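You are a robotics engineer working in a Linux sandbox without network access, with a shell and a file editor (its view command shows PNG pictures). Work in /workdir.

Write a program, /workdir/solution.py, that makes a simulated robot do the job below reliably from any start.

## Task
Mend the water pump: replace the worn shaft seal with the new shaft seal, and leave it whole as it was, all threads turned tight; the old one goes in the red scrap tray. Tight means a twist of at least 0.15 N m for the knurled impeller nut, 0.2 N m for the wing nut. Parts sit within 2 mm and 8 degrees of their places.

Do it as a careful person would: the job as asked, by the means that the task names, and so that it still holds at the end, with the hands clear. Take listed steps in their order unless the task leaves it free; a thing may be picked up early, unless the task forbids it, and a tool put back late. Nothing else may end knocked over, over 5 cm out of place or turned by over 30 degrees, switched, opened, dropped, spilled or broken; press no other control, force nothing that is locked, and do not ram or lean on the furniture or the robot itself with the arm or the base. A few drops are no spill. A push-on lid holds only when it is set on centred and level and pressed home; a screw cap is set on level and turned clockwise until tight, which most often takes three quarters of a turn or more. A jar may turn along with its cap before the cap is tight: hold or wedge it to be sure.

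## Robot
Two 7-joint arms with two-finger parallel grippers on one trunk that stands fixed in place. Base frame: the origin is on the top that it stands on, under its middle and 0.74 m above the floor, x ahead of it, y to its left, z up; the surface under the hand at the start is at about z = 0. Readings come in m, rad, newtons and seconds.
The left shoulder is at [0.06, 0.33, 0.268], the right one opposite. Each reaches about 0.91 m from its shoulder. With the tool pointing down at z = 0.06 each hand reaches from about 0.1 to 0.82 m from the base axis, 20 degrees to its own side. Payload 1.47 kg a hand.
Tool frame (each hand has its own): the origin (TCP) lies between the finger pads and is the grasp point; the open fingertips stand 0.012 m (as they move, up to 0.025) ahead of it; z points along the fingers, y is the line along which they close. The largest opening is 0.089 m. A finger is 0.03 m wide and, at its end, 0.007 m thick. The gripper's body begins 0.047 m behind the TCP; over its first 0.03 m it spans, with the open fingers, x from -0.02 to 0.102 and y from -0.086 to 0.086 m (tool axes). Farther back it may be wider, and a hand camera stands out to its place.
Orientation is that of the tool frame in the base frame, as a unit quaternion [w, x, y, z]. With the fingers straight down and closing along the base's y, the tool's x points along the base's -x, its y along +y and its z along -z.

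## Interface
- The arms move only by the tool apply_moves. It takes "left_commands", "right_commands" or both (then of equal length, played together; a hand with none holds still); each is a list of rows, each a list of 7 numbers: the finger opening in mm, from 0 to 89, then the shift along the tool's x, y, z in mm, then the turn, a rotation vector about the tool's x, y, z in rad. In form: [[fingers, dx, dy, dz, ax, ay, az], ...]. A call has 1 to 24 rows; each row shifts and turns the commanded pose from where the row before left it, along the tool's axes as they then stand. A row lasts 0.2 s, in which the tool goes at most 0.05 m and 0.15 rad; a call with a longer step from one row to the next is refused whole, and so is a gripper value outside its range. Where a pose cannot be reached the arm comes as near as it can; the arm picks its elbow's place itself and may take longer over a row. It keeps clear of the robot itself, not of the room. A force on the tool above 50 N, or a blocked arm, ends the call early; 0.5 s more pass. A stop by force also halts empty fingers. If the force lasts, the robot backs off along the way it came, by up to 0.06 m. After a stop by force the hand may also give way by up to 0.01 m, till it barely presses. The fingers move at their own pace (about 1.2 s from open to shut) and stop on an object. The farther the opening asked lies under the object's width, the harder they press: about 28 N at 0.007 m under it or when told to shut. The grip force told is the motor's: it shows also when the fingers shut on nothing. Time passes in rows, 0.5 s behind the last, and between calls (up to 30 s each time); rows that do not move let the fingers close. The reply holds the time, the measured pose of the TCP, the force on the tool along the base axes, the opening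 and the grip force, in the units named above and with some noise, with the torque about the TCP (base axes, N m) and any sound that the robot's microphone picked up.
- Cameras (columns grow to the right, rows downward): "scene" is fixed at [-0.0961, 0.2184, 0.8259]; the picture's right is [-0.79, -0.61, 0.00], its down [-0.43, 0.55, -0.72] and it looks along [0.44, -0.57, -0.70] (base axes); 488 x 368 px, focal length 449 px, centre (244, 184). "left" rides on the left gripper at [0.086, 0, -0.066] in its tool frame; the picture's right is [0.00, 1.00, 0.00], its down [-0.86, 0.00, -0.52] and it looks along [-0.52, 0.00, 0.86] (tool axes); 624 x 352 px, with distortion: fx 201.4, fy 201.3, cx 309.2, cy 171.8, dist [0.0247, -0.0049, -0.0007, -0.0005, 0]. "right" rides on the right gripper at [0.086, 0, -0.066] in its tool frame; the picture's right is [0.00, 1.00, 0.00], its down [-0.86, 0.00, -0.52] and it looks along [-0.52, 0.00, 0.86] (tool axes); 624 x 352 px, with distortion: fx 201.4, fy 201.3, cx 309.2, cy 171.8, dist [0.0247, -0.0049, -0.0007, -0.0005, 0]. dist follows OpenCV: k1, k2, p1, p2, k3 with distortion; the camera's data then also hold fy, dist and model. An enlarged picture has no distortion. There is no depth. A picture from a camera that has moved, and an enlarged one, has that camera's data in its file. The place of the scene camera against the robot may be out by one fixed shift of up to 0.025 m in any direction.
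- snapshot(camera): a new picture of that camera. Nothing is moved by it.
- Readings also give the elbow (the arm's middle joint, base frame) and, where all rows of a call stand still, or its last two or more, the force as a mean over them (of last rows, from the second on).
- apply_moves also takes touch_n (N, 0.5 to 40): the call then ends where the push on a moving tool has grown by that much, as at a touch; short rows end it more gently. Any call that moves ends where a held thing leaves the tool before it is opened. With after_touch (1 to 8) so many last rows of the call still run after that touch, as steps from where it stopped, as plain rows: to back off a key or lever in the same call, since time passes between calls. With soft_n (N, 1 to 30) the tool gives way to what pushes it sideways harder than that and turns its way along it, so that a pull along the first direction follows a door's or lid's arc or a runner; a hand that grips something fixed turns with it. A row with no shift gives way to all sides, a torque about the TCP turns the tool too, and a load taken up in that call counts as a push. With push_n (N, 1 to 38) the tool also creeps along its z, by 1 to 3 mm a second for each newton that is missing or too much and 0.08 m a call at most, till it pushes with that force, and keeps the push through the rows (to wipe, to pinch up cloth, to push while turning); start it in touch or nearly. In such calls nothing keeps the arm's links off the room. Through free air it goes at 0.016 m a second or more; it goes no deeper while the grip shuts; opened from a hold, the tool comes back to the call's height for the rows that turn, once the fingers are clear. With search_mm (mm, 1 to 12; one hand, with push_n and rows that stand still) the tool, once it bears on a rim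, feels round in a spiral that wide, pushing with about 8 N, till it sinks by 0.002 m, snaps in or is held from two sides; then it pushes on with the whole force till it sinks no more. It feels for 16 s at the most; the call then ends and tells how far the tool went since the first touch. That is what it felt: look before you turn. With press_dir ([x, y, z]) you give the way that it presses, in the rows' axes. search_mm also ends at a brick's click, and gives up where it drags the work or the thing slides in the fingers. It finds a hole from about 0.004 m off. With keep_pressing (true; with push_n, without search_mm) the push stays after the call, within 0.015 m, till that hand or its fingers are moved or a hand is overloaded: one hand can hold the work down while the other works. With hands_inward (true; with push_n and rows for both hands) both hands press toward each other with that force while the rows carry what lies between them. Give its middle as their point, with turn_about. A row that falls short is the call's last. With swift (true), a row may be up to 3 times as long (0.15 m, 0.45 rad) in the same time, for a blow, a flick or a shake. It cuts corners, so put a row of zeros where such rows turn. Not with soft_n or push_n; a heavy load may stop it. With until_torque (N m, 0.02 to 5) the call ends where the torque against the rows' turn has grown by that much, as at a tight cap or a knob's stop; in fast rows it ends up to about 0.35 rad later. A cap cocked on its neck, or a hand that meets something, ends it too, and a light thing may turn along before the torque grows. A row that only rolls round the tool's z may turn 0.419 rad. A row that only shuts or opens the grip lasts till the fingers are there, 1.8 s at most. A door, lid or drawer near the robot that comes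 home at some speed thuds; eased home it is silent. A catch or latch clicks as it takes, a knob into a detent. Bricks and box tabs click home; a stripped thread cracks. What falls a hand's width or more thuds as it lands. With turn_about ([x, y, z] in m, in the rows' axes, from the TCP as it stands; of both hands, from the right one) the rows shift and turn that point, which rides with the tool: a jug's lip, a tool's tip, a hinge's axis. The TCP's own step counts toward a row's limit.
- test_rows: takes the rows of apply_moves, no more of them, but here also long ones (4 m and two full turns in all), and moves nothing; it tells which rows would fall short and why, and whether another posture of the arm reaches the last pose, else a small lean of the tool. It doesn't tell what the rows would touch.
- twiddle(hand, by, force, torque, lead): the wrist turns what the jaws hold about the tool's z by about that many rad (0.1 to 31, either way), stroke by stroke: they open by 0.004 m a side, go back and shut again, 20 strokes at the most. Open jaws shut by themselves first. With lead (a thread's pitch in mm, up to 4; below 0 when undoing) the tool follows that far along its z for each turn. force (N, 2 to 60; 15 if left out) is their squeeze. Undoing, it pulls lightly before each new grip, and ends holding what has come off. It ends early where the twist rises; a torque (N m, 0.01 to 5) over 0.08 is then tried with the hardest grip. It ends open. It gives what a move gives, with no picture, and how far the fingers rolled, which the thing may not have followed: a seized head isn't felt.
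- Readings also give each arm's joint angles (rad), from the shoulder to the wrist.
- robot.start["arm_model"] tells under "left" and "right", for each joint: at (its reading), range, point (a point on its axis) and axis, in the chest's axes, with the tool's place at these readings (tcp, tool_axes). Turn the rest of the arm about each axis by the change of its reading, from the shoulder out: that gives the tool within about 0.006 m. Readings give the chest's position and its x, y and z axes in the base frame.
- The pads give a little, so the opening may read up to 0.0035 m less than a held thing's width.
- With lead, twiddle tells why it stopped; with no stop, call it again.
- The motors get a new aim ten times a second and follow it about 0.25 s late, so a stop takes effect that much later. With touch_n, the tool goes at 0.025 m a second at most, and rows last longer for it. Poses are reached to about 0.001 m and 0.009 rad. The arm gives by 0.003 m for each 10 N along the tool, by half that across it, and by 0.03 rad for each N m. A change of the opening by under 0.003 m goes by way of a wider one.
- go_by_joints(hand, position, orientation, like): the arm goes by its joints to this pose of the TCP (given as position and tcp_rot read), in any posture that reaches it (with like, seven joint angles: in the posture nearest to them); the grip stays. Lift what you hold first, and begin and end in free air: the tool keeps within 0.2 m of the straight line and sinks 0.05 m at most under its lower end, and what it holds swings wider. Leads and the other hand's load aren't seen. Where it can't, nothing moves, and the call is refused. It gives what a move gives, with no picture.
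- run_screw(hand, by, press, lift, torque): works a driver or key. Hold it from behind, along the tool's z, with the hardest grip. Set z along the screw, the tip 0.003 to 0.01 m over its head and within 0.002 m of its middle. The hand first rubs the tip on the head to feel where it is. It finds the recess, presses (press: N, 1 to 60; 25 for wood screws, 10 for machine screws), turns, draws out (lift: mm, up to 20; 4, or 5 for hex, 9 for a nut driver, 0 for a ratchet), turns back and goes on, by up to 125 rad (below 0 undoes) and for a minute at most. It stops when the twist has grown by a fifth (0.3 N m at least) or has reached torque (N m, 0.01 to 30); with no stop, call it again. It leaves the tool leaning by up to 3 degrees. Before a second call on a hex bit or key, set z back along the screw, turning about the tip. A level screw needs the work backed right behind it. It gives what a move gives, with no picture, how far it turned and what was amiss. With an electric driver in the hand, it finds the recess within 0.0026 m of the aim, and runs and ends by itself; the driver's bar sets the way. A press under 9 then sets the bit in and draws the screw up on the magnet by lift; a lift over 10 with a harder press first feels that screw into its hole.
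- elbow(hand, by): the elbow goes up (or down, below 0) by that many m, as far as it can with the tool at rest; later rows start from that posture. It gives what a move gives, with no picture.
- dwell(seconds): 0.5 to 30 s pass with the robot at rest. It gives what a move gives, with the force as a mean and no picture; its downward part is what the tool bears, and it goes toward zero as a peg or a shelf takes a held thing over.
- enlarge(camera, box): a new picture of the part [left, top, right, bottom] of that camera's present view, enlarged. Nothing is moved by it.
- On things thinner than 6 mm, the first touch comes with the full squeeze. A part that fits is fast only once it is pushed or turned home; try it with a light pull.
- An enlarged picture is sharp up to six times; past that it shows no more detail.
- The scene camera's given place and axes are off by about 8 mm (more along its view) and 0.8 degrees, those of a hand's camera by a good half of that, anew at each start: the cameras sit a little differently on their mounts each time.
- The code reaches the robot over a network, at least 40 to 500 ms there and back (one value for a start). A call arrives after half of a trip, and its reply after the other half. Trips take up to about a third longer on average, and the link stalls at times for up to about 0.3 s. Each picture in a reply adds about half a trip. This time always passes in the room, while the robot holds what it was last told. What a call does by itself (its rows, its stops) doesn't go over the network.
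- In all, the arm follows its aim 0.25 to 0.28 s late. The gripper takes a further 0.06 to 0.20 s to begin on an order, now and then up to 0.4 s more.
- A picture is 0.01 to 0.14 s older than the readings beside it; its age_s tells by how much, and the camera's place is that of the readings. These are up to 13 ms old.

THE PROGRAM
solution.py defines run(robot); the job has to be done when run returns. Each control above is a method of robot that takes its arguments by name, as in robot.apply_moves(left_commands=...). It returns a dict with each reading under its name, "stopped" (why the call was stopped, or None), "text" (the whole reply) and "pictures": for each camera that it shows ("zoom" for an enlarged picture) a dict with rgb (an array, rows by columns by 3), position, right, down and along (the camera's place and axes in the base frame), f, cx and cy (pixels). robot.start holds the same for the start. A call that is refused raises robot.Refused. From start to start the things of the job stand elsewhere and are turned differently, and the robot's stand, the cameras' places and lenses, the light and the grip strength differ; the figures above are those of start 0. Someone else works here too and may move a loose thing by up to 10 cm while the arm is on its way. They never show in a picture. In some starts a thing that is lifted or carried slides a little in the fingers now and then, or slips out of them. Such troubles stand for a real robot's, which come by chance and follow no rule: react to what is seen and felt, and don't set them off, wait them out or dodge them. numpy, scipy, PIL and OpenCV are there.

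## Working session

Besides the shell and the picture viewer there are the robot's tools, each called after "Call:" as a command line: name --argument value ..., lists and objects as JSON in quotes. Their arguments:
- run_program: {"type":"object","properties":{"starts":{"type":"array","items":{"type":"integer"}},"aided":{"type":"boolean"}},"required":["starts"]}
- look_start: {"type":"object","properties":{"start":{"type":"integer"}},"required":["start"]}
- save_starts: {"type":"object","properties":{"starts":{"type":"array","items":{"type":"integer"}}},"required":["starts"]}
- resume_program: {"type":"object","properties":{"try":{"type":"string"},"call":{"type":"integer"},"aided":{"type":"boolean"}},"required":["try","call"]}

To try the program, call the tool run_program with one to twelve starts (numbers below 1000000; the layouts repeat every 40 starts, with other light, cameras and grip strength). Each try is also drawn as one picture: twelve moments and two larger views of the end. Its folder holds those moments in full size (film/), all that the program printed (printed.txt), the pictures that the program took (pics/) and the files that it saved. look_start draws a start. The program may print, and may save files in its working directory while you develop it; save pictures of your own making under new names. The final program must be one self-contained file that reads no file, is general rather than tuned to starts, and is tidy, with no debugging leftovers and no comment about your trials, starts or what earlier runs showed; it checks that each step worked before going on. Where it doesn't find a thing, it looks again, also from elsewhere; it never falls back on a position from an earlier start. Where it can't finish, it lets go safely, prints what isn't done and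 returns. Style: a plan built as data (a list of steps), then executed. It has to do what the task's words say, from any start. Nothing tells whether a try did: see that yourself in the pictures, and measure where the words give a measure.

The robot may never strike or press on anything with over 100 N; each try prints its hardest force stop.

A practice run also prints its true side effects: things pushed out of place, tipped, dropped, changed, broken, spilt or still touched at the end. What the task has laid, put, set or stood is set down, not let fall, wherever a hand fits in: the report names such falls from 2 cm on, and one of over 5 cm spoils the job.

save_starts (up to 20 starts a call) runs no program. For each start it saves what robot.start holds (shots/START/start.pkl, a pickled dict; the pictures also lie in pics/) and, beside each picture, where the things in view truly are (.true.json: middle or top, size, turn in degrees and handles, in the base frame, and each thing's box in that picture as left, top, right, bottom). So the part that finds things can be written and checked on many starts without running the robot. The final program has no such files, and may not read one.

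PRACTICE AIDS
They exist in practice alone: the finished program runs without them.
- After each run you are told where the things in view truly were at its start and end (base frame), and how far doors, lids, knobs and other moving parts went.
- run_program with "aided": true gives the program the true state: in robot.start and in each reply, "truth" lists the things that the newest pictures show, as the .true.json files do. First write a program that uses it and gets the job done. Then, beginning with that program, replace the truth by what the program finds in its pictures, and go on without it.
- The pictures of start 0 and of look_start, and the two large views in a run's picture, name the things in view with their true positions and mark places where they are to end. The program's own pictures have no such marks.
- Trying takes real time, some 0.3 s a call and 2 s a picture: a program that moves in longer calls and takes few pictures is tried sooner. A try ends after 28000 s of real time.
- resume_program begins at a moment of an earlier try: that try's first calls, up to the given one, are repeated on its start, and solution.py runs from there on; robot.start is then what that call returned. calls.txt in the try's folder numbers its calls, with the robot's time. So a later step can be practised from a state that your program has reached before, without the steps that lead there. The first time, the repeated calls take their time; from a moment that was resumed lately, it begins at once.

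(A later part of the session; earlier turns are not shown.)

```bash
cd /workdir && cat src/d_arm.py src/e_bench.py
```

```text
# ---------------------------------------------------------------- the arm

UP = [0, 0, -1]                 # in the axes of a tool that points down
MOST_SHIFT, MOST_TURN, MOST_ROLL, MOST_ROWS = 0.048, 0.145, 0.41, 24
MOST_TWIST = 2.3                # of the wrist, from where the camera faces away from the shoulder
NEAREST, FARTHEST = 0.187, 0.66  # of the wrist, from the shoulder's axis


@dataclass(eq=False)
class Stance:
    """A pose of the tool, fingers down: the TCP, the heading of the camera's side, and the wrist's lean that way."""
    place: np.ndarray
    yaw: float
    tilt: float = 0.0

    @property
    def tool(self):
        return Rotation.from_euler("ZXY", [self.yaw, PI, -self.tilt])

    def higher(self, by):
        return Stance(self.place + [0, 0, by], self.yaw, self.tilt)

    def level(self, z):
        return self.higher(z - self.place[2])

    def resembles(self, other):
        return apart(self.place, other.place) < 0.02 and abs(self.yaw - other.yaw) + 2 * abs(self.tilt - other.tilt) < 0.4


class Arm:
    """One arm with its gripper and camera. Its aim is the commanded pose, from which the next row goes on."""

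    def __init__(self, robot, hand):
        self.robot, self.hand, self.reading = robot, hand, robot.start
        self.shoulder = at(np.add(robot.start["chest position"], robot.start["arm_model"][hand]["point"][0]), 0.0)
        self.opening = min(self.gap, 89.0)
        self.aim_here()
        self.mount = Mount(robot.start["pictures"][hand], self.tcp, self.tool)

    def read(self, name):
        return self.reading[f"{self.hand}_{name}"]

    @property
    def tcp(self):
        return np.array(self.read("position"))

    @property
    def tool(self):
        w, x, y, z = self.read("tcp_rot")
        return Rotation.from_quat([x, y, z, w])

    @property
    def gap(self):
        return self.read("finger_gap") * 1000

    @property
    def stance(self):
        place, tool = self.aim
        _, side, ahead = tool.as_matrix().T
        yaw = nearest(np.arctan2(side[0], -side[1]), self.facing(place, self.read("joint angles")[6]))
        return Stance(place, yaw, np.arcsin(-ahead @ heading(yaw)))

    @property
    def twist(self):
        return self.facing(self.aim[0]) - self.stance.yaw

    def aim_here(self):
        self.aim = self.tcp, self.tool

    def facing(self, place, twist=0.0):
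        """The yaw that the tool has over a place with the wrist at this twist."""
        return np.arctan2(place[1] - self.shoulder[1], place[0] - self.shoulder[0]) - twist

    def spans(self, stance):
        """Whether a stance lies in the ring and the twist that the arm works in."""
        wrist = stance.place - stance.tool.apply([0, 0, 0.25])
        return NEAREST <= apart(wrist, self.shoulder) <= FARTHEST and abs(self.facing(stance.place) - stance.yaw) <= MOST_TWIST

    def reaches(self, stances):
        rows = self.rows(stances, cut=False)
        return "fall short" not in self.robot.test_rows(**{f"{self.hand}_commands": rows})["text"]

    def way(self, start, goal, step=MOST_SHIFT):
        """Stances from one to another, on a curve round the shoulder."""
        ends = np.array([[apart(s.place, self.shoulder), self.facing(s.place), s.place[2], s.yaw, s.tilt] for s in (start, goal)])
        out, swing, rise, turn, lean = np.abs(ends[1] - ends[0])
        count = int(max(np.linalg.norm([out, swing * ends[:, 0].max(), rise]) / step, (turn + lean) / MOST_TURN) * 1.02) + 1
        return [Stance(at(self.shoulder + radius * heading(azimuth), z), yaw, tilt)
                for radius, azimuth, z, yaw, tilt in np.linspace(*ends, count + 1)[1:]]

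    def rows(self, stances, origin=None, cut=True):
        """The rows that lead through stances, from the aim or another pose."""
        (place, tool), rows = origin or self.aim, []
        for stance in stances:
            shift, turn = stance.place - place, (tool.inv() * stance.tool).as_rotvec()
            pieces = int(cut * max(np.linalg.norm(shift) / MOST_SHIFT, np.linalg.norm(turn) / MOST_TURN)) + 1
            for _ in range(pieces):
                rows.append([self.opening, *tool.inv().apply(shift / pieces) * 1000, *turn / pieces])
                place, tool = place + shift / pieces, tool * Rotation.from_rotvec(turn / pieces)
        return np.array(rows).tolist()

    def still(self, count=1):
        return [[self.opening, 0, 0, 0, 0, 0, 0]] * count

    def rolling(self, angle, step=MOST_ROLL):
        """Rows that turn the tool about its own axis, counter-clockwise from above."""
        count = int(abs(angle) / step) + 1
        return [[self.opening, 0, 0, 0, 0, 0, -float(angle) / count]] * count

    def send(self, rows, **options):
        """Play rows. Tells whether a touch, a torque or a search that was asked for ended them."""
        for first in range(0, len(rows), MOST_ROWS):
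            some = rows[first:first + MOST_ROWS]
            self.reading = self.robot.apply_moves(**{f"{self.hand}_commands": some}, **options)
            stop, short = self.reading["stopped"], "out of reach" in self.reading["text"]
            for row in some:
                place, tool = self.aim
                self.aim = place + tool.apply(row[1:4]) / 1000, tool * Rotation.from_rotvec(row[4:])
            if stop or short or "push_n" in options:
                self.aim_here()
            if short:
                raise OutOfReach("a pose is out of reach")
            if stop and (not options or any(words in stop for words in ("left the tool", "passed its limit", "blocked"))):
                raise Trouble(stop)
            if stop:
                return True
        return False

    def go(self, goal, step=MOST_SHIFT, rest=1, **options):
        """Move to a stance; back again if the arm falls short of it."""
        start = self.stance
        try:
            return self.send(self.rows(self.way(start, goal, step)) + self.still(rest), **options)
        except OutOfReach:
            self.send(self.rows(self.way(self.stance, start, step)))
            raise

    def settle(self, goal, opening=None):
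        """Make up what the measured pose lacks of a stance and take that as the aim; then maybe set the fingers."""
        rows = self.rows([goal], (self.tcp, self.tool))
        if opening is not None:
            self.opening = opening
            rows += self.still()
        self.send(rows)
        self.aim = goal.place, goal.tool

    def open(self, opening):
        self.opening = opening
        self.send(self.still())
        self.aim_here()

    def unfold(self, stance):
        """Go to a stance by the joints, into a posture from which the wrist can turn far both ways."""
        x, y, z, w = stance.tool.as_quat().tolist()
        azimuth = float(self.facing(stance.place))
        self.reading = self.robot.go_by_joints(hand=self.hand, position=stance.place.tolist(), orientation=[w, x, y, z],
                                               like=[azimuth, -0.5, 0.0, 2.2, 0.0, 1.3, azimuth - float(stance.yaw)])
        self.aim = stance.place, stance.tool
        if np.linalg.norm(self.tcp - stance.place) > 0.02:
            self.aim_here()
            raise Trouble("the arm did not get over the table")

    def snapshot(self):
        return View(self.robot.snapshot(camera=self.hand)["pictures"][self.hand], self.tcp, self.mount)

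    def zoom(self, point, reach):
        """An enlarged view of what lies within reach of a point."""
        whole = View({**self.robot.start["pictures"][self.hand], **self.mount.axes_at(self.tool)}, self.tcp, self.mount)
        size = np.array(whole.rgb.shape[1::-1], float)
        half = size / size[1] * np.clip(reach * whole.scale(point), size[1] / 12, size[1] / 2 - 1)
        middle = np.clip(whole.project(point), half, size - half)
        box = np.r_[middle - half, middle + half].astype(int).tolist()
        return View(self.robot.enlarge(camera=self.hand, box=box)["pictures"]["zoom"], self.tcp, self.mount)


# ---------------------------------------------------------------- the bench, and the room that the hand needs

def fingertips(opening):
    """How far the fingertips stand ahead of the TCP; they swing forward as they shut."""
    return np.sqrt(0.055 ** 2 - (opening / 2000 - 0.009) ** 2) - 0.030


def box_points(x, y, z, spacing=0.011):
    steps = [np.linspace(low, high, int((high - low) / step) + 2) for (low, high), step in zip((x, y, z), (spacing, spacing, 0.04))]
    return np.stack(np.meshgrid(*steps), -1).reshape(-1, 3)


@lru_cache(maxsize=None)
def hand_points(opening):
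    """Points that fill the hand, in the tool's frame."""
    half = opening / 2000
    fingers = np.concatenate([box_points((-0.015, 0.015), (half, half + 0.011), (-0.012, fingertips(opening)), 0.007),
                              box_points((-0.015, 0.015), (half, half + 0.028), (-0.012, 0.004), 0.007)])
    return np.concatenate([
        fingers, fingers * [1, -1, 1],
        box_points((-0.020, 0.020), (-half - 0.042, half + 0.042), (-0.047, -0.012)),       # the fingers' links
        box_points((-0.038, 0.038), (-0.055, 0.055), (-0.150, -0.077)),                     # the body
        box_points((-0.056, -0.030), (-0.020, 0.020), (-0.130, -0.077)),                    # its socket
        box_points((0.030, 0.105), (-0.020, 0.020), (-0.085, -0.047)),                      # the camera
        box_points((-0.048, 0.048), (-0.048, 0.048), (-0.190, -0.150), 0.02),               # the wrist
        box_points((-0.055, 0.055), (-0.055, 0.055), (-0.300, -0.220), 0.02),
    ])


@dataclass(eq=False)
class Hold:
    """How a part sits in the fingers."""
    part: Part
    foot: np.ndarray            # in the tool's frame
    turn: float                 # the part's yaw less the tool's
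    tilt: float = 0.0           # of the tool, when the part is upright
    square: bool = True         # known to be upright and in the middle of the fingers

    def stance(self, foot, yaw, tilt=0.0):
        """The stance with this yaw and tilt that puts the part's foot at a point."""
        stance = Stance(foot, yaw, tilt)
        stance.place = foot - stance.tool.apply(self.foot)
        return stance

    def standing(self, foot, yaw, tilt):
        """Such a stance, raised so far that neither the hand nor the part dips below that point."""
        stance = self.stance(foot, yaw, tilt)
        lowest = stance.place[2] + stance.tool.apply(self.points(self.part.width))[:, 2].min()
        return stance.higher(max(foot[2] - lowest, 0.0))

    def points(self, opening):
        """Points of the hand at an opening and of the part, in the tool's frame."""
        ends = np.concatenate([ring(self.part.radius * share, z, count=36)[:, 0]
                               for share, z in ((0.3, 0.0), (0.65, 0.0), (1.0, 0.0), (1.0, self.part.drums[0][1]))])
        return np.concatenate([hand_points(opening), self.foot + Stance(self.foot, 0.0, self.tilt).tool.inv().apply(ends)])


class Bench:
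    """What is known of the table: where the things stand and how high they are."""

    def __init__(self, shoulders):
        self.shoulders, self.parts = shoulders, make_parts()
        self.pump, self.pump_yaw, self.tray, self.tray_yaw = None, 0.0, None, 0.0
        self.grid = Grid(shoulders[0] + [0.2, 0.15, 0], 0.6, 0.004)
        self.bare = np.zeros(self.grid.points().shape[:2], bool)
        self.others = np.zeros(self.bare.shape)

    @property
    def closed(self):
        return self.parts["cover"].state in ("pump", "loose")

    def seat(self, part):
        """Where a part's foot is while it is over its shaft or studs."""
        return placed(np.array([0, part.stud * STUD_SPAN, part.seat + part.rise]), self.pump, self.pump_yaw)

    def standing_parts(self, without):
        """Each part whose place is known, with that place and its yaw."""
        for part in self.parts.values():
            if part is without or part.state in ("hand", "lost"):
                continue
            yield (part, self.seat(part), self.pump_yaw) if part.state in ("pump", "loose") else (part, part.place, part.yaw)

    def chart(self, views):
        """Mark the bare table, and take every large unknown patch for the foot of something steep and tall."""
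        self.bare = np.any([see_bare_table(view, self.grid, self.pump) for view in views], 0)
        known = self.bare.copy()
        for place, radius in [(self.pump, 0.12), (self.tray, 0.085), *[(shoulder, 0.14) for shoulder in self.shoulders]]:
            known |= np.linalg.norm(self.grid.points() - place, axis=-1) < radius
        inside = ndimage.distance_transform_edt(~known) * self.grid.cell
        large = ndimage.distance_transform_edt(inside < 0.045) * self.grid.cell < 0.045
        self.others = np.where(large, np.minimum(3 * inside, 0.29), 0.0)

    def solids(self, without):
        """Place, yaw, blocks and drums of each known thing; the first ones are the robot's mast and the feet of its arms."""
        yield np.zeros(3), 0.0, (), ((0.04, 0.6),)
        for shoulder in self.shoulders:
            yield shoulder, 0.0, (), ((0.062, 0.06), (0.092, 0.012))
        if self.pump is not None:
            yield self.pump, self.pump_yaw, PUMP_BLOCKS, PUMP_DRUMS
            for part, place, yaw in self.standing_parts(without):
                yield place, yaw, part.blocks, part.drums
        if self.tray is not None:
            yield self.tray, self.tray_yaw, tray_blocks(), ()

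    def heights(self, points, margin, without=None):
        """The height of what stands under points, or within a margin of them."""
        top = self.others[self.grid.index(points)]
        top = np.where(top > 0, np.minimum(top + 3 * margin, 0.29), 0.0)
        for place, yaw, blocks, drums in self.solids(without):
            x, y, _ = np.moveaxis(placed(points - place, 0.0, -yaw), -1, 0)
            for x0, x1, y0, y1, height in blocks:
                outside = (x - np.clip(x, x0, x1)) ** 2 + (y - np.clip(y, y0, y1)) ** 2
                top = np.maximum(top, (outside <= margin ** 2) * (place[2] + height))
            for radius, height in drums:
                top = np.maximum(top, (x * x + y * y <= (radius + margin) ** 2) * (place[2] + height))
        return top

    def lacking(self, stances, points, margin, without=None):
        """For each stance, how much higher it has to be for points of the tool to keep a margin from all things."""
        points = np.stack([stance.place + stance.tool.apply(points) for stance in stances])
        top = self.heights(points, margin, without)
        return (top + (top > TRAY_FLOOR) * margin / 2 - points[..., 2]).max(1)

    def room(self, stances, points, without=None):
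        """For each stance, about how far points of the tool stay from all things, up to 16 mm."""
        return 0.004 * sum(self.lacking(stances, points, margin, without) < 0.0005 for margin in (0.003, 0.007, 0.011, 0.016))

    def may_rest(self, part, points):
        """Whether a part's middle can be at points: not in mid-air, and not inside another thing but the open casing."""
        in_casing = (np.linalg.norm((points - self.pump)[..., :2], axis=-1) < 0.032) & (not self.closed)
        lowest = np.where(in_casing, 0.08, self.heights(points, 0.0, part) + 0.004)
        highest = self.heights(points, 0.004, part) + min(part.radius, 0.03) + 0.008
        return (lowest < points[..., 2]) & (points[..., 2] < highest)

    def note(self, part, middle, turn):
        """Take over the pose in which a part was seen to lie."""
        side, _, axis = turn.as_matrix().T
        axis = -axis if part.reversible and axis[2] < 0 else axis
        part.axis = axis if axis[2] < np.cos(0.35) else UPRIGHT
        part.yaw = nearest(np.arctan2(side[1], side[0]), part.yaw, PI)
        part.place = middle - part.axis * part.height / 2
        lowest = part.place[2] if part.axis is UPRIGHT else middle[2] + turn.apply(edges_of(part)[0][:, 0])[:, 2].min()
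        if lowest < 0.003:
            part.place[2] -= lowest
        rise = part.place[2] - part.seat
        if part.axis is UPRIGHT and apart(middle, self.seat(part)) < 0.004 and -0.004 < rise < part.guide - part.seat - 0.001:
            part.state, part.rise = "loose", 0.0 if rise < 0.0025 else THREAD if part.stroke else rise
        elif part.name == "worn seal" and (np.abs(placed(middle - self.tray, 0.0, -self.tray_yaw)) < [*TRAY_HALF, TRAY_TOP]).all():
            part.state = "tray"
        else:
            part.state = "fallen"

    def workable(self, points):
        """Whether the right hand can work at places without getting behind the mast or near the other arm."""
        own, other = (points - shoulder for shoulder in self.shoulders)
        return (own[..., 0] > 0.1 * np.abs(own[..., 1])) & (np.hypot(other[..., 0], other[..., 1]) > 0.17)

    def free_places(self, part):
        """Bare places within the arm's reach where a part may stand for a while, the best first."""
        points = self.grid.points()

        def away(place):
            return np.linalg.norm(points - at(place, 0.0), axis=-1)

        cover, own = self.parts["cover"], self.shoulders[0]
        taken = [(self.pump, 0.11), (self.tray, 0.07), (np.zeros(3), 0.07), (self.shoulders[1], 0.1)]
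        taken += [(place, other.radius + 0.005) for other, place, _ in self.standing_parts(part)]
        if self.closed and part is not cover:
            taken += [(place, cover.radius + 0.005) for place in islice(self.free_places(cover), 1)]
        spare = np.min([ndimage.distance_transform_edt(self.bare) * self.grid.cell,
                        *[away(place) - radius for place, radius in taken]], 0) - part.radius
        from_tall = np.minimum(ndimage.distance_transform_edt(self.others < 0.02) * self.grid.cell, away((0, 0)) - 0.04)
        cost = away(self.pump) - 3 * np.minimum(spare, 0.045) - 2 * np.minimum(from_tall, 0.12)
        cost[(spare < 0.005) | (away(own) < NEAREST + 0.04) | (away(own) > FARTHEST - 0.03) | ~self.workable(points)] = np.inf
        while np.isfinite(cost.min()):
            place = points[np.unravel_index(np.argmin(cost), cost.shape)]
            yield place
            cost[away(place) < 0.03] = np.inf
```

```bash
cd /workdir && sed -n 1,330p src/f_job.py
```

```text
# ---------------------------------------------------------------- the job

WIDE_HEIGHT, HOVER = 0.33, 0.045
LEAST_GAP = 1.5                 # of fingers that hold something
TWISTS = np.arange(-2.25, 2.3, 0.25)
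TILTS = np.radians([0, 7, 13, 18, 24])
STEEP_TILTS = np.radians([-60, -52, -44, -35, -25, -12, 0, 12, 20, 26, 32])
PAD_SPOTS = ((0.0, 0.005), (0.005, 0.003), (0.010, 0.002))      # toward the lower corner of a pad, and back from its tip


class Job:
    """The skills that the plan is made of. Each goes on from the state that the parts are in."""

    def __init__(self, robot):
        self.arm, self.spare_arm = Arm(robot, "right"), Arm(robot, "left")
        self.bench = Bench([self.arm.shoulder, self.spare_arm.shoulder])
        self.hold = None
        self.chosen, self.shunned = [], []      # the last stance that was picked, and those that have led to trouble
        self.tried = []                         # where a fallen part was sought in vain

    def follow(self, name, skills):
        """Use the skill that a part's state calls for, until it is in a state that calls for none."""
        part = self.bench.parts[name]
        for _ in range(12):
            if part.state not in skills:
                return
            skills[part.state](self, part)
        raise Trouble(f"the {name} does not get to its place")

    # -------- getting about

    def tool_points(self):
        return self.hold.points(round(self.arm.gap)) if self.hold else hand_points(self.arm.opening)

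    def route(self, goal):
        """The stances to go through: straight there if that is clear, else up, across and down."""
        start = self.arm.stance
        way = [start, *self.arm.way(start, goal, 0.02)]
        lacking = self.bench.lacking(way, self.tool_points(), 0.02)
        if lacking.max() <= 0:
            return [goal]
        height = max(stance.place[2] + max(lack, 0.0) for stance, lack in zip(way, lacking))
        return [stance.level(height) for stance in (start, goal) if height > stance.place[2] + 0.002] + [goal]

    def can_travel(self, goal, *onward):
        corners = [self.arm.stance, *self.route(goal), *onward]
        ways = [self.arm.way(a, b) for a, b in zip(corners, corners[1:])]
        return self.arm.reaches([step for way in ways for step in way[::-(len(way) // 4 + 1)][::-1]])

    def travel(self, goal):
        *corners, goal = self.route(goal)
        for corner in corners:
            self.arm.go(corner, rest=0)
            self.check_hold()
        self.arm.go(goal, step=0.035)
        self.check_hold()

    def best_stance(self, options, points, without=None):
        """Of (stance, cost) options the one that is in reach and leaves most room for its cost, or None.

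        Stances like those that have led to trouble cost more.
        """
        options = [(stance, cost + sum(stance.resembles(other) for other in self.shunned))
                   for stance, cost in options if self.arm.spans(stance)]
        ranked = []
        for first in range(0, len(options), 100):
            stances, costs = zip(*options[first:first + 100])
            room = self.bench.room(stances, points, without)
            ranked += [(cost - 250 * free, stance) for stance, cost, free in zip(stances, costs, room) if free > 0]
        for _, stance in sorted(ranked, key=lambda option: option[0])[:30]:
            if self.can_travel(stance.higher(HOVER), stance):
                self.chosen = [stance]
                return stance
        return None

    def overlook(self, point, height, ahead=0.0, twist=0.0):
        """Stand over a point, or so that it lies some way toward the camera; as near to that as the arm gets."""
        arm = self.arm
        places = [(at(point, height) - ahead * heading(arm.facing(point, turn)), turn)
                  for turn in sorted(TWISTS, key=lambda turn: abs(turn - twist))]
        stances = [stance for stance in (Stance(place, arm.facing(place, turn)) for place, turn in places) if arm.spans(stance)][:5]
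        radius = np.clip(apart(point, arm.shoulder), NEAREST + 0.03, FARTHEST - 0.05)
        for azimuth in (arm.facing(point), 0.8 * arm.facing(point)):
            stances.append(Stance(at(arm.shoulder + radius * heading(azimuth), height), azimuth - twist))
        for stance in stances:
            stance = stance.higher(max(self.bench.lacking([stance], self.tool_points(), 0.015)[0], 0.0))
            if self.can_travel(stance):
                return self.travel(stance)
        raise Trouble("the hand does not get where it has to look")

    # -------- finding things

    def make_room(self):
        """Take the left arm out of the way and bring the right one over the table."""
        spare = self.spare_arm
        aside = spare.shoulder + [0.26, 0.15, 0.42]
        if apart(spare.tcp, aside) > 0.02:
            spare.send(spare.rows([Stance(place, spare.stance.yaw) for place in (at(spare.tcp, aside[2]), aside)]))
        self.arm.unfold(Stance(self.arm.shoulder + [0.24, 0.18, WIDE_HEIGHT + 0.02], 0.0))

    def wide_views(self, place, shifts):
        """Views of the whole table from high up, from several sides of a place."""
        for shift in shifts:
            point = at(place[:2] + shift, 0.0)
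            self.overlook(point, WIDE_HEIGHT, twist=self.arm.facing(point))
            yield self.arm.snapshot()

    def surroundings(self, place):
        """A place, and then those round it that the hand can stand over."""
        yield at(place, 0.0)
        for angle in np.arange(6) * PI / 3:
            middle = np.maximum(at(place, 0.0) + 0.2 * heading(angle), [self.arm.shoulder[0] + 0.06, -np.inf, 0.0])
            if self.bench.workable(middle) and self.bench.others[self.bench.grid.index(middle)] < 0.2:
                yield middle

    def near_views(self, middle, z):
        """Enlarged views of what lies round a place, from three sides."""
        for twist in (0.0, 1.5, -1.5):
            self.overlook(middle, 0.27, 0.02, twist)
            yield self.arm.zoom(at(middle, z), 0.13)

    def find_pump(self):
        """Find the closed pump, and measure on it how the camera sits on the hand."""
        middle = at(self.arm.tcp, 0.0)
        self.arm.send(self.arm.still())
        views = chain([self.arm.snapshot()], self.wide_views(middle, ((0.04, 0.2), (-0.08, 0.1), (0.04, -0.2))))
        for view, turn in zip(views, (0.0, 0.45, -0.45, 0.2)):
            for place in likely_places(view, pump_rims(True), middle, 0.35, blue=True, count=1):
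                if self.measure_pump(place, turn):
                    return
        raise Trouble("the pump is not to be seen")

    def measure_pump(self, axis, turn):
        arm, views = self.arm, []
        arm.opening = 60
        for height, twist in ((0.26, -1.8), (0.18, -1.8), (0.18, 0.0), (0.18, 1.8), (0.26, 1.8)):
            self.overlook(axis, height, twist=twist + turn)
            views.append(arm.zoom(at(axis, 0.12), 0.02 + 0.22 * height))
            if len(views) == 1:
                axis, match = best_place(views[0], pump_rims(True), axis, 0.03, 0.0012)
                if match < 0.25:
                    return False
        sightings = [(view, pump_rims(True), (0.0, 0.0)) for view in views]
        axis, _ = fit_mount(sightings, arm.mount, axis, 0.0, (0.0012, 0.0005))
        hub = raised(HUB_RIMS, HUB_SEAT)
        yaw, _ = best_yaw(views, on_studs(outline_of(hub)), axis, 0.0, blur=0.0008)
        for side in (1, -1):
            stud = placed(np.array([0, side * STUD_SPAN, STUD_TOP]), axis, yaw)
            self.overlook(stud, 0.18, twist=0.6 * side)
            views.append(arm.zoom(stud, 0.03))
            sightings += [(view, hub, (0.0, side * STUD_SPAN)) for view in (views[-1], views[0], views[4])]
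        axis, yaw = fit_mount(sightings, arm.mount, axis, yaw, (0.0003,))
        axis, yaw, matches = refine_mount(views, arm.mount, axis, yaw)
        if min(matches[:5]) < 0.3:
            arm.mount.error = np.zeros(6)
            return False
        self.bench.pump, self.bench.pump_yaw = axis, outlet_side(views[:5], axis, yaw)
        return True

    def survey(self):
        """Find the tray and the new seal, and see where the table is free."""
        bench, seal, views = self.bench, self.bench.parts["new seal"], []
        for view in self.wide_views(bench.pump, ((0.12, -0.2), (0.08, -0.02), (-0.04, 0.15), (0.12, 0.22))):
            views.append(view)
            if bench.tray is None:
                bench.tray, bench.tray_yaw = see_tray(view, bench.pump, 0.45) or (None, 0.0)
            if seal.state == "lost":
                self.pick_out(seal, view, bench.pump, 0.4)
        if bench.tray is None:
            self.find_tray(bench.pump)
        bench.chart(views)
        if seal.state == "lost":
            seal.place = bench.pump
            self.search(seal)

    def spot(self, part, near, reach):
        """Look closely for a part that stands upright near a foot point, and note where it stands."""
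        found = see_part(self.arm.zoom(near + [0, 0, part.height / 2], min(part.radius, 0.045) + reach + 0.006), part, near, reach)
        if found:
            part.place, part.yaw = found
        return bool(found)

    def pick_out(self, part, view, middle, reach):
        """Look closer at the places where a part seems to stand on the table, until one of them shows it."""
        for place in likely_places(view, part.rims, middle, reach, blue=part.hue[1] > 0.3):
            if self.bench.heights(place, 0.004, part) == 0 and self.spot(part, place, 0.006):
                part.state = "table"
                return True
        return False

    def pick_out_on_pump(self, part):
        """See whether a part has dropped over its shaft or studs."""
        for part.rise in (THREAD, 0.0) if part.stroke else (0.0,):
            seat = self.bench.seat(part)
            if apart(self.arm.tcp, seat) < 0.13 and self.spot(part, seat, 0.004) and apart(part.place, seat) < 0.0012:
                part.state = "loose"
                return True
        return False

    def search(self, part):
        """Find a part that is not where it was, however it lies."""
        poses = []
        for middle in self.surroundings(part.place):
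            views = []
            for view in self.near_views(middle, 0.05):
                views.append(view)
                if self.pick_out(part, view, middle, 0.13) or self.pick_out_on_pump(part):
                    return
            for match, place, turn in see_lying(views, part, middle, 0.14, lambda points: self.bench.may_rest(part, points)):
                if match > 0.75 * GOOD_MATCH:
                    poses.append((match * 0.8 ** sum(apart(place, tried) < 0.01 for tried in self.tried), place, turn))
            if any(trust > GOOD_MATCH for trust, _, _ in poses):
                break
        if not poses:
            raise Trouble(f"the {part.name} is not to be seen")
        self.bench.note(part, *max(poses, key=lambda pose: pose[0])[1:])

    def pump_stands(self):
        """See from where the hand is that the pump stands where it stood."""
        bench = self.bench
        axis = see_pump(self.arm.zoom(at(bench.pump, 0.11), 0.06), bench.closed, bench.pump, 0.008)
        return axis is not None and apart(axis, bench.pump) < 0.002

    def find_pump_again(self):
        """Measure the pump's place anew from two sides. Tells whether it was seen."""
        bench = self.bench
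        for view in self.near_views(bench.pump, 0.1):
            for place in likely_places(view, pump_rims(bench.closed), bench.pump, 0.13, count=1):
                views, axes = [], []
                for twist in (-1.2, 1.2):
                    self.overlook(place, 0.2, 0.05 if self.hold else 0.0, twist)
                    views.append(self.arm.zoom(at(place, 0.11), 0.075))
                    axes.append(see_pump(views[-1], bench.closed, place, 0.012))
                if all(axis is not None for axis in axes) and apart(*axes) < 0.002:
                    bench.pump = np.mean(axes, 0)
                    bench.pump_yaw = see_pump_yaw(views, bench.closed, bench.pump)
                    return True
        return False

    def find_tray(self, near):
        for middle in self.surroundings(near):
            self.overlook(middle, WIDE_HEIGHT, 0.02)
            found = see_tray(self.arm.snapshot(), middle, 0.25)
            if found:
                self.bench.tray, self.bench.tray_yaw = found
                return
        raise Trouble("the red tray is not to be seen")

    def go_to_tray(self):
        """Go over the tray, wherever it stands now, and measure it from there."""
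        bench = self.bench
        for _ in range(3):
            self.overlook(bench.tray, 0.2, 0.03)
            before, found = bench.tray, see_tray(self.arm.zoom(at(bench.tray, 0.02), 0.1), bench.tray, 0.15)
            if found:
                bench.tray, bench.tray_yaw = found
            else:
                self.find_tray(before)
            if apart(bench.tray, before) < 0.015:
                return
        raise Trouble("the red tray does not stay where it is seen")

    # -------- taking hold and letting go

    @property
    def holding(self):
        return self.hold is not None and self.arm.gap > LEAST_GAP

    def check_hold(self):
        if self.hold and not self.holding:
            raise Trouble(f"the {self.hold.part.name} has left the fingers")

    def close_on(self, part, stance, square=True):
        """Come down over a part and shut the fingers on it."""
        arm = self.arm
        arm.go(stance.higher(0.02), step=0.03)
        arm.settle(stance.higher(0.02))
        if arm.go(stance, step=0.005, rest=0, touch_n=6) and arm.tcp[2] > stance.place[2] + 0.002:
            raise Trouble(f"the fingers met something over the {part.name}")
        self.shut(part, stance, square)
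        foot = arm.tool.inv().apply(part.place - arm.tcp) * [1, 0, 1]
        self.hold = Hold(part, foot, part.yaw - stance.yaw, stance.tilt, square and stance.tilt == 0 and abs(foot[0]) < 0.003)

    def shut(self, part, stance, square=True):
        """Shut the fingers and check that they have the part: by its width, if it stands square."""
        self.arm.settle(stance, opening=0)
        if self.arm.gap < LEAST_GAP or (square and abs(self.arm.gap - part.width) > 0.1 * part.width + 1.5):
            raise Trouble(f"the fingers did not get the {part.name}")

    def lift(self, part, by):
        """Raise the gripped part straight up, without forcing it."""
        part.state = "hand"
        if self.arm.go(self.arm.stance.higher(by), step=0.005, touch_n=14):
            raise Trouble(f"the {part.name} sticks")
        self.check_hold()

    def let_go(self, state, foot):
        """Open the fingers and rise clear of the part that they held."""
        part = self.hold.part
        part.state, part.place, part.yaw = state, foot, self.arm.stance.yaw + self.hold.turn
        self.hold = None
        self.arm.open(part.opening)
        self.arm.go(self.arm.stance.higher(HOVER), step=0.02)

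    def upright_grips(self, part, shares=(0.0,)):
        """The ways to take an upright part, each with its cost; shares tell how much of the usual depth they may give up."""
        ahead, tips = self.arm.facing(part.place), fingertips(part.width)
        yaws = [nearest(part.yaw, ahead, PI) + turn for turn in (0, PI, -PI)] if part.flat else ahead - TWISTS
        for yaw, tilt, shift, share in product(yaws, TILTS, (0.0, 0.005), shares):
            stance = Stance(part.place, yaw, tilt)
            over = np.interp(share, (0, 1), (part.grip - tips, part.height)) + 0.015 * np.sin(tilt)
            stance.place = part.place + heading(yaw) * shift + [0, 0, over] - stance.tool.apply([0, 0, tips])
            yield stance, 0.3 * abs(ahead - yaw) + 5 * tilt + 60 * shift + 1.2 * (tilt > 0 or shift > 0) + 5 * share

    def righting_grips(self, part):
        """The ways to take a part that leans or lies on its side; they cost less the better tilting the hand stands it up."""
        waist, small = part.place + part.axis * part.waist, part.radius < 0.02
        ahead, way = self.arm.facing(waist), np.arctan2(part.axis[1], part.axis[0])
        for turn in np.arange(-12, 13, 1 if small else 6) * PI / 6:
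            yaw = nearest(way, ahead, PI) + turn
            lean, sideways = part.lean(yaw), np.arcsin(abs(part.axis @ heading(yaw + PI / 2)))
            for tilt, (along, deep) in product(STEEP_TILTS, PAD_SPOTS) if small else [(lean, PAD_SPOTS[0])]:
                stance = Stance(waist, yaw, tilt)
                stance.place = waist - stance.tool.apply([np.sign(tilt) * along, 0, fingertips(part.width) - deep])
                left = abs(tilt - lean - np.clip(tilt - lean, STEEP_TILTS[0], STEEP_TILTS[-1]))
                yield stance, 6 * min(left + 2 * sideways, 1.6) + abs(tilt) + 150 * along + 2 * abs(np.sin(2 * turn))

    def pick_up(self, part):
```

```bash
cd /workdir && sed -n 331,580p src/f_job.py; cat src/g_plan.py
```

```text
        """Take a part that stands on the table, if it is still there when the hand gets there."""
        self.arm.opening = part.opening
        stance = self.best_stance(self.upright_grips(part), hand_points(part.opening), part)
        if stance is None:
            part.state, part.axis = "fallen", UPRIGHT
            return
        self.travel(stance.higher(HOVER))
        place, yaw = part.place, part.yaw
        if not self.spot(part, place, 0.008):
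            part.state = "lost"
        elif apart(place, part.place) < 0.003 and abs(part.yaw - yaw) < 0.15:
            turn = part.yaw - yaw if part.flat else 0.0
            self.close_on(part, Stance(stance.place + part.place - place, stance.yaw + turn, stance.tilt))
            self.lift(part, HOVER)

    def pick_up_fallen(self, part):
        """Take a part as it was seen to lie."""
        part.state, self.arm.opening = "lost", part.opening
        self.tried.append(part.place + part.axis * part.height / 2)
        grips = self.upright_grips(part, (0.0, 0.3, 0.55, 0.7, 0.85)) if part.axis is UPRIGHT else self.righting_grips(part)
        stance = self.best_stance(grips, hand_points(part.opening))
        if stance is None:
            raise Trouble(f"there is no room to take the {part.name}")
        self.travel(stance.higher(HOVER))
        self.close_on(part, stance, square=False)
        self.hold.tilt -= part.lean(stance.yaw)
        self.lift(part, HOVER)
        self.tried.clear()

    def set_down(self, stance, state):
        """Bring the held part down until it stands, let it go, and see that it is there."""
        arm, hold = self.arm, self.hold
        self.travel(stance.higher(0.02))
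        arm.settle(stance.higher(0.02))
        if not arm.go(stance.higher(0.008), step=0.005, rest=0, touch_n=3):
            arm.go(stance.higher(-0.012), step=0.002, rest=0, touch_n=2.5)
        self.check_hold()
        self.let_go(state, at(arm.tcp + arm.tool.apply(hold.foot), TRAY_FLOOR if state == "tray" else 0.0))
        if not self.spot(hold.part, hold.part.place, 0.012):
            hold.part.state = "lost"

    def park(self, part):
        """Stand the held part on a free place of the table, as upright as the hand can turn it."""
        hold = self.hold
        tilts = {np.clip(hold.tilt, STEEP_TILTS[k], STEEP_TILTS[-1 - k]) for k in range(3)}
        places = islice(self.bench.free_places(part), 8)
        for place in sorted(places, key=lambda place: sum(apart(place, stance.place) < 0.02 for stance in self.shunned) > 1):
            options = [(hold.standing(place, self.arm.facing(place, twist), tilt), 0.4 * abs(twist) + 8 * abs(tilt - hold.tilt))
                       for twist, tilt in product(TWISTS, tilts)]
            stance = self.best_stance(options, hold.points(part.opening))
            if stance:
                return self.set_down(stance, "table")
        raise Trouble(f"there is no free place for the {part.name}")

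    def lay_in_tray(self, part):
        arm, bench, hold = self.arm, self.bench, self.hold
        if not hold.square:
            return self.park(part)
        self.go_to_tray()
        spots = [(placed(np.array([x, y, TRAY_FLOOR]), bench.tray, bench.tray_yaw), np.hypot(x, y))
                 for x, y in product((0.0, 0.014, -0.014), (0.0, 0.012, -0.012, 0.02, -0.02))]
        yaws = nearest(bench.tray_yaw, arm.facing(bench.tray), PI / 2) + np.arange(-2, 3) * PI / 4
        options = [(hold.standing(spot + [0, 0, rise], yaw, tilt), 30 * off + 0.3 * abs(arm.facing(spot) - yaw) + 300 * rise + 8 * tilt)
                   for (spot, off), yaw, rise, tilt in product(spots, yaws, (0.0, 0.008), TILTS[:4])]
        stance = self.best_stance(options, hold.points(part.opening))
        if stance is None:
            raise Trouble("there is no room for the hand in the tray")
        self.set_down(stance, "tray")

    # -------- on the pump

    def see_on_pump(self, part, twist, within):
        """See from just over it that a part is where it should be on the pump, which may have moved; if not, it is lost."""
        for again in (False, True):
            if again:
                self.find_pump_again()
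            seat, turn = self.bench.seat(part), twist - again * np.copysign(0.8, twist)
            self.travel(Stance(at(seat, max(seat[2] + part.grip + 0.032, 0.16)), self.arm.facing(seat, turn)))
            found = self.spot(part, seat, 0.005) and apart(part.place, seat) < within
            part.place = seat
            if found:
                return True
        part.state = "lost"
        return False

    def grip_on_pump(self, part, twist):
        """Shut the fingers on a part that sits on the pump, with the wrist at or near a twist. Tells whether it was there."""
        arm = self.arm
        arm.opening = part.opening
        if not self.see_on_pump(part, twist, 0.0025):
            return False
        if part.flat:
            twist = nearest(arm.facing(part.place) - part.yaw, np.sign(twist) * (MOST_TWIST - PI / 2), PI)
        else:
            part.yaw = self.bench.pump_yaw
        self.close_on(part, Stance(part.place + [0, 0, part.grip], arm.facing(part.place, twist)))
        return True

    def square_twist(self):
        """The least twist at which the fingers close along the line of the studs."""
        return nearest(self.arm.facing(self.bench.pump) - self.bench.pump_yaw, 0.0, PI)

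    def regrip(self, nut, turn):
        """Open the fingers, turn the wrist back, and take the nut again."""
        arm, hold, self.hold = self.arm, self.hold, None
        arm.opening = nut.opening
        arm.send(arm.still() + (arm.rolling(turn) if turn else []))
        self.shut(nut, Stance(self.bench.seat(nut) + [0, 0, nut.grip], arm.stance.yaw))
        self.hold = Hold(nut, UPRIGHT * nut.grip, hold.turn)

    def turn(self, nut, angle, step=MOST_ROLL, **options):
        """Turn the gripped nut, counter-clockwise for a positive angle, and keep count."""
        before = self.arm.stance.yaw
        stopped = self.arm.send(self.arm.rolling(angle, step), **options)
        nut.rise = np.clip(nut.rise + (self.arm.stance.yaw - before) / (2 * PI) * PITCH, 0.0, THREAD)
        self.check_hold()
        return stopped

    def comes_off(self, pull):
        """Pull lightly at the gripped nut, and tell whether it comes along."""
        before = self.arm.tcp[2]
        self.arm.send(self.arm.still(3), push_n=pull, press_dir=UP)
        self.check_hold()
        return self.arm.tcp[2] > before + 0.004

    def unscrew(self, nut):
        arm = self.arm
        for _ in range(int(2.5 * THREAD / PITCH * 2 * PI / nut.stroke)):
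            before = arm.tcp[2]
            self.turn(nut, arm.twist + nut.stroke / 2, push_n=3, press_dir=UP)
            if arm.tcp[2] > before + 0.006 or (nut.rise > THREAD - 0.4 * PITCH and self.comes_off(4)):
                return
            self.regrip(nut, -nut.stroke)
        raise Trouble(f"the {nut.name} does not come off")

    def lift_off(self, part):
        """Take a part off the pump."""
        if self.grip_on_pump(part, part.stroke / 2 or self.square_twist()):
            if part.stroke:
                self.unscrew(part)
            self.lift(part, max(part.guide + 0.012 + part.grip - self.arm.stance.place[2], 0.002))

    def seated(self):
        """The stance in which the held part sits on the pump."""
        arm, hold, seat = self.arm, self.hold, self.bench.seat(self.hold.part)
        if hold.part.stroke:
            return hold.stance(seat, arm.facing(seat, -hold.part.stroke / 2))
        yaw = nearest(self.bench.pump_yaw - hold.turn, arm.facing(seat))
        return hold.stance(seat, yaw if abs(arm.facing(seat) - yaw) < 2.2 else nearest(yaw, arm.facing(seat), PI))

    def insert(self, part):
        """Lower the held part over its shaft or studs, feeling for them if need be."""
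        arm, bench = self.arm, self.bench
        if not self.hold.square:
            return self.park(part)
        part.rise = THREAD if part.stroke else 0.0
        self.overlook(bench.pump, 0.2, 0.05, arm.facing(bench.pump) - self.seated().yaw)
        if not (self.pump_stands() or self.find_pump_again()):
            raise Trouble("the pump is not to be seen")
        seated = self.seated()
        over, home = seated.higher(part.guide + 0.005 - bench.seat(part)[2]), seated.place[2]
        self.travel(over.higher(0.012))
        arm.settle(over.higher(0.012))
        if not arm.go(over, step=0.005, rest=0, touch_n=3):
            arm.settle(over)
            arm.go(seated.higher(-0.004), step=0.004, rest=0, touch_n=3)
        for _ in range(1 if part.stroke else 3):
            if not part.stroke and arm.tcp[2] > home + 0.0012:
                arm.go(arm.stance.level(home - 0.004), step=0.003, rest=0, touch_n=8)
            self.check_hold()
            if arm.tcp[2] > home + 0.0015:
                arm.send(arm.still(8), push_n=5 if part.stroke else 10, search_mm=4)
        self.check_hold()
        if arm.tcp[2] > home + 0.002:
            raise Trouble(f"the {part.name} does not go on")
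        self.hold.foot = arm.tool.inv().apply(bench.seat(part) - arm.tcp)
        part.state = "loose"

    def start_thread(self, nut):
        """Give a nut its first turn about its own axis, and feel that the thread has taken."""
        arm, seat, start = self.arm, self.bench.seat(nut), self.arm.stance.yaw
        angle = min(PI, nut.stroke / 2 - arm.twist)
        yaws = np.linspace(start, start - angle, MOST_ROWS + 1)[1:]
        arm.send(arm.rows([self.hold.stance(seat, yaw).level(arm.aim[0][2]) for yaw in yaws]), push_n=4)
        if self.comes_off(3):
            nut.state = "hand"
            raise Trouble(f"the {nut.name} has not caught its thread")
        nut.rise -= angle / (2 * PI) * PITCH
        self.regrip(nut, PI)

    def screw_down(self, nut):
        """Run a nut down its thread and tighten it."""
        arm = self.arm
        if nut.rise > THREAD - 0.3 * PITCH:
            self.start_thread(nut)
        for _ in range(int(3 * THREAD / PITCH * 2 * PI / nut.stroke)):
            if nut.stroke / 2 - arm.twist < 0.3:
                self.regrip(nut, nut.stroke)
            left, free = nut.stroke / 2 - arm.twist, (nut.rise / PITCH - 0.15) * 2 * PI
            if free > 0.3:
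                stopped = self.turn(nut, -min(left, free), push_n=3, until_torque=0.14)
            else:
                stopped = self.turn(nut, -min(left, 2.5), 0.11, push_n=3, until_torque=0.12)
            if stopped and self.tighten(nut):
                return
        raise Trouble(f"the {nut.name} does not get tight")

    def tighten(self, nut):
        """Turn a nut slowly from a fresh grip, and tell whether it was felt to take its twist."""
        for torque in nut.torques:
            self.regrip(nut, (PI if nut.flat else 2.0) if self.arm.twist > 0.9 else 0.0)
            if self.turn(nut, -0.9, 0.04, until_torque=torque):
                return True
        return False

    def secure(self, part):
        """Screw down or press home a part that is over its shaft or studs, let it go, and see that it sits."""
        if not self.hold:
            if part.rise and not part.stroke:
                return self.lift_off(part)
            if not self.grip_on_pump(part, -part.stroke / 2 or self.square_twist()):
                return
        if part.stroke:
            self.screw_down(part)
        else:
            self.arm.send(self.arm.still(6), push_n=14)
        part.rise = 0.0
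        self.let_go("loose", self.bench.seat(part))
        if self.see_on_pump(part, self.arm.twist, 0.0015):
            part.state = "pump"

    # -------- the end, and trouble

    def stand_back(self):
        self.overlook(self.bench.pump + [0.0, -0.1, 0.0], WIDE_HEIGHT)

    def recover(self):
        """After trouble: leave the hand empty and in free air, and note what became of its part."""
        arm, hold = self.arm, self.hold
        self.shunned, self.chosen = self.shunned + self.chosen, []
        arm.aim_here()
        arm.send(arm.still())
        if hold and hold.part.state == "hand":
            if self.holding and not arm.go(arm.stance.higher(0.03), step=0.005, touch_n=9) and self.holding:
                return self.park(hold.part)
            hold.part.state, hold.part.place, hold.part.yaw = "lost", at(arm.tcp, 0.0), arm.stance.yaw + hold.turn
        self.hold = None
        arm.open(hold.part.opening if hold else max(arm.opening, min(round(arm.gap) + 10, 89), 30))
        if arm.tcp[2] < 0.25:
            arm.go(arm.stance.higher(HOVER), step=0.02)


# ---------------------------------------------------------------- the plan

# What to do with a part in each state. A step is done when its part is in a state that is not named.
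FETCH = {"lost": Job.search, "fallen": Job.pick_up_fallen}
TAKE_OFF = {**FETCH, "pump": Job.lift_off, "loose": Job.lift_off, "hand": Job.park}
SCRAP = {**TAKE_OFF, "table": Job.pick_up, "hand": Job.lay_in_tray}
FIT = {**FETCH, "table": Job.pick_up, "hand": Job.insert, "loose": Job.secure}

PLAN = [
    ("make room for the right arm", Job.make_room),
    ("find the pump", Job.find_pump),
    ("find the tray and the new seal", Job.survey),
    ("take off the first wing nut", Job.follow, "first wing nut", TAKE_OFF),
    ("take off the second wing nut", Job.follow, "second wing nut", TAKE_OFF),
    ("take off the cover", Job.follow, "cover", TAKE_OFF),
    ("take off the knurled nut", Job.follow, "knurled nut", TAKE_OFF),
    ("take off the impeller", Job.follow, "impeller", TAKE_OFF),
    ("put the worn seal in the red tray", Job.follow, "worn seal", SCRAP),
    ("fit the new seal", Job.follow, "new seal", FIT),
    ("fit the impeller", Job.follow, "impeller", FIT),
    ("screw the knurled nut on tight", Job.follow, "knurled nut", FIT),
    ("fit the cover", Job.follow, "cover", FIT),
    ("screw the first wing nut on tight", Job.follow, "first wing nut", FIT),
    ("screw the second wing nut on tight", Job.follow, "second wing nut", FIT),
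    ("take the hand clear", Job.stand_back),
]
ATTEMPTS = 6


def carry_out(job, troubles, skill, *arguments):
    """Do one step, with a new attempt after each trouble. Tells whether it is done."""
    for attempt in range(ATTEMPTS):
        try:
            if attempt:
                job.recover()
            skill(job, *arguments)
            return True
        except troubles as trouble:
            print(f"Trouble: {trouble}.")
    return False


def run(robot):
    job, troubles = Job(robot), (Trouble, robot.Refused)
    for number, (_, *step) in enumerate(PLAN):
        if not carry_out(job, troubles, *step):
            carry_out(job, troubles, Job.recover)
            print("Not done: " + "; ".join(words for words, *_ in PLAN[number:]) + ".")
            return
    print("The new seal is in, the pump is closed and tight, and the worn seal lies in the red tray.")
```

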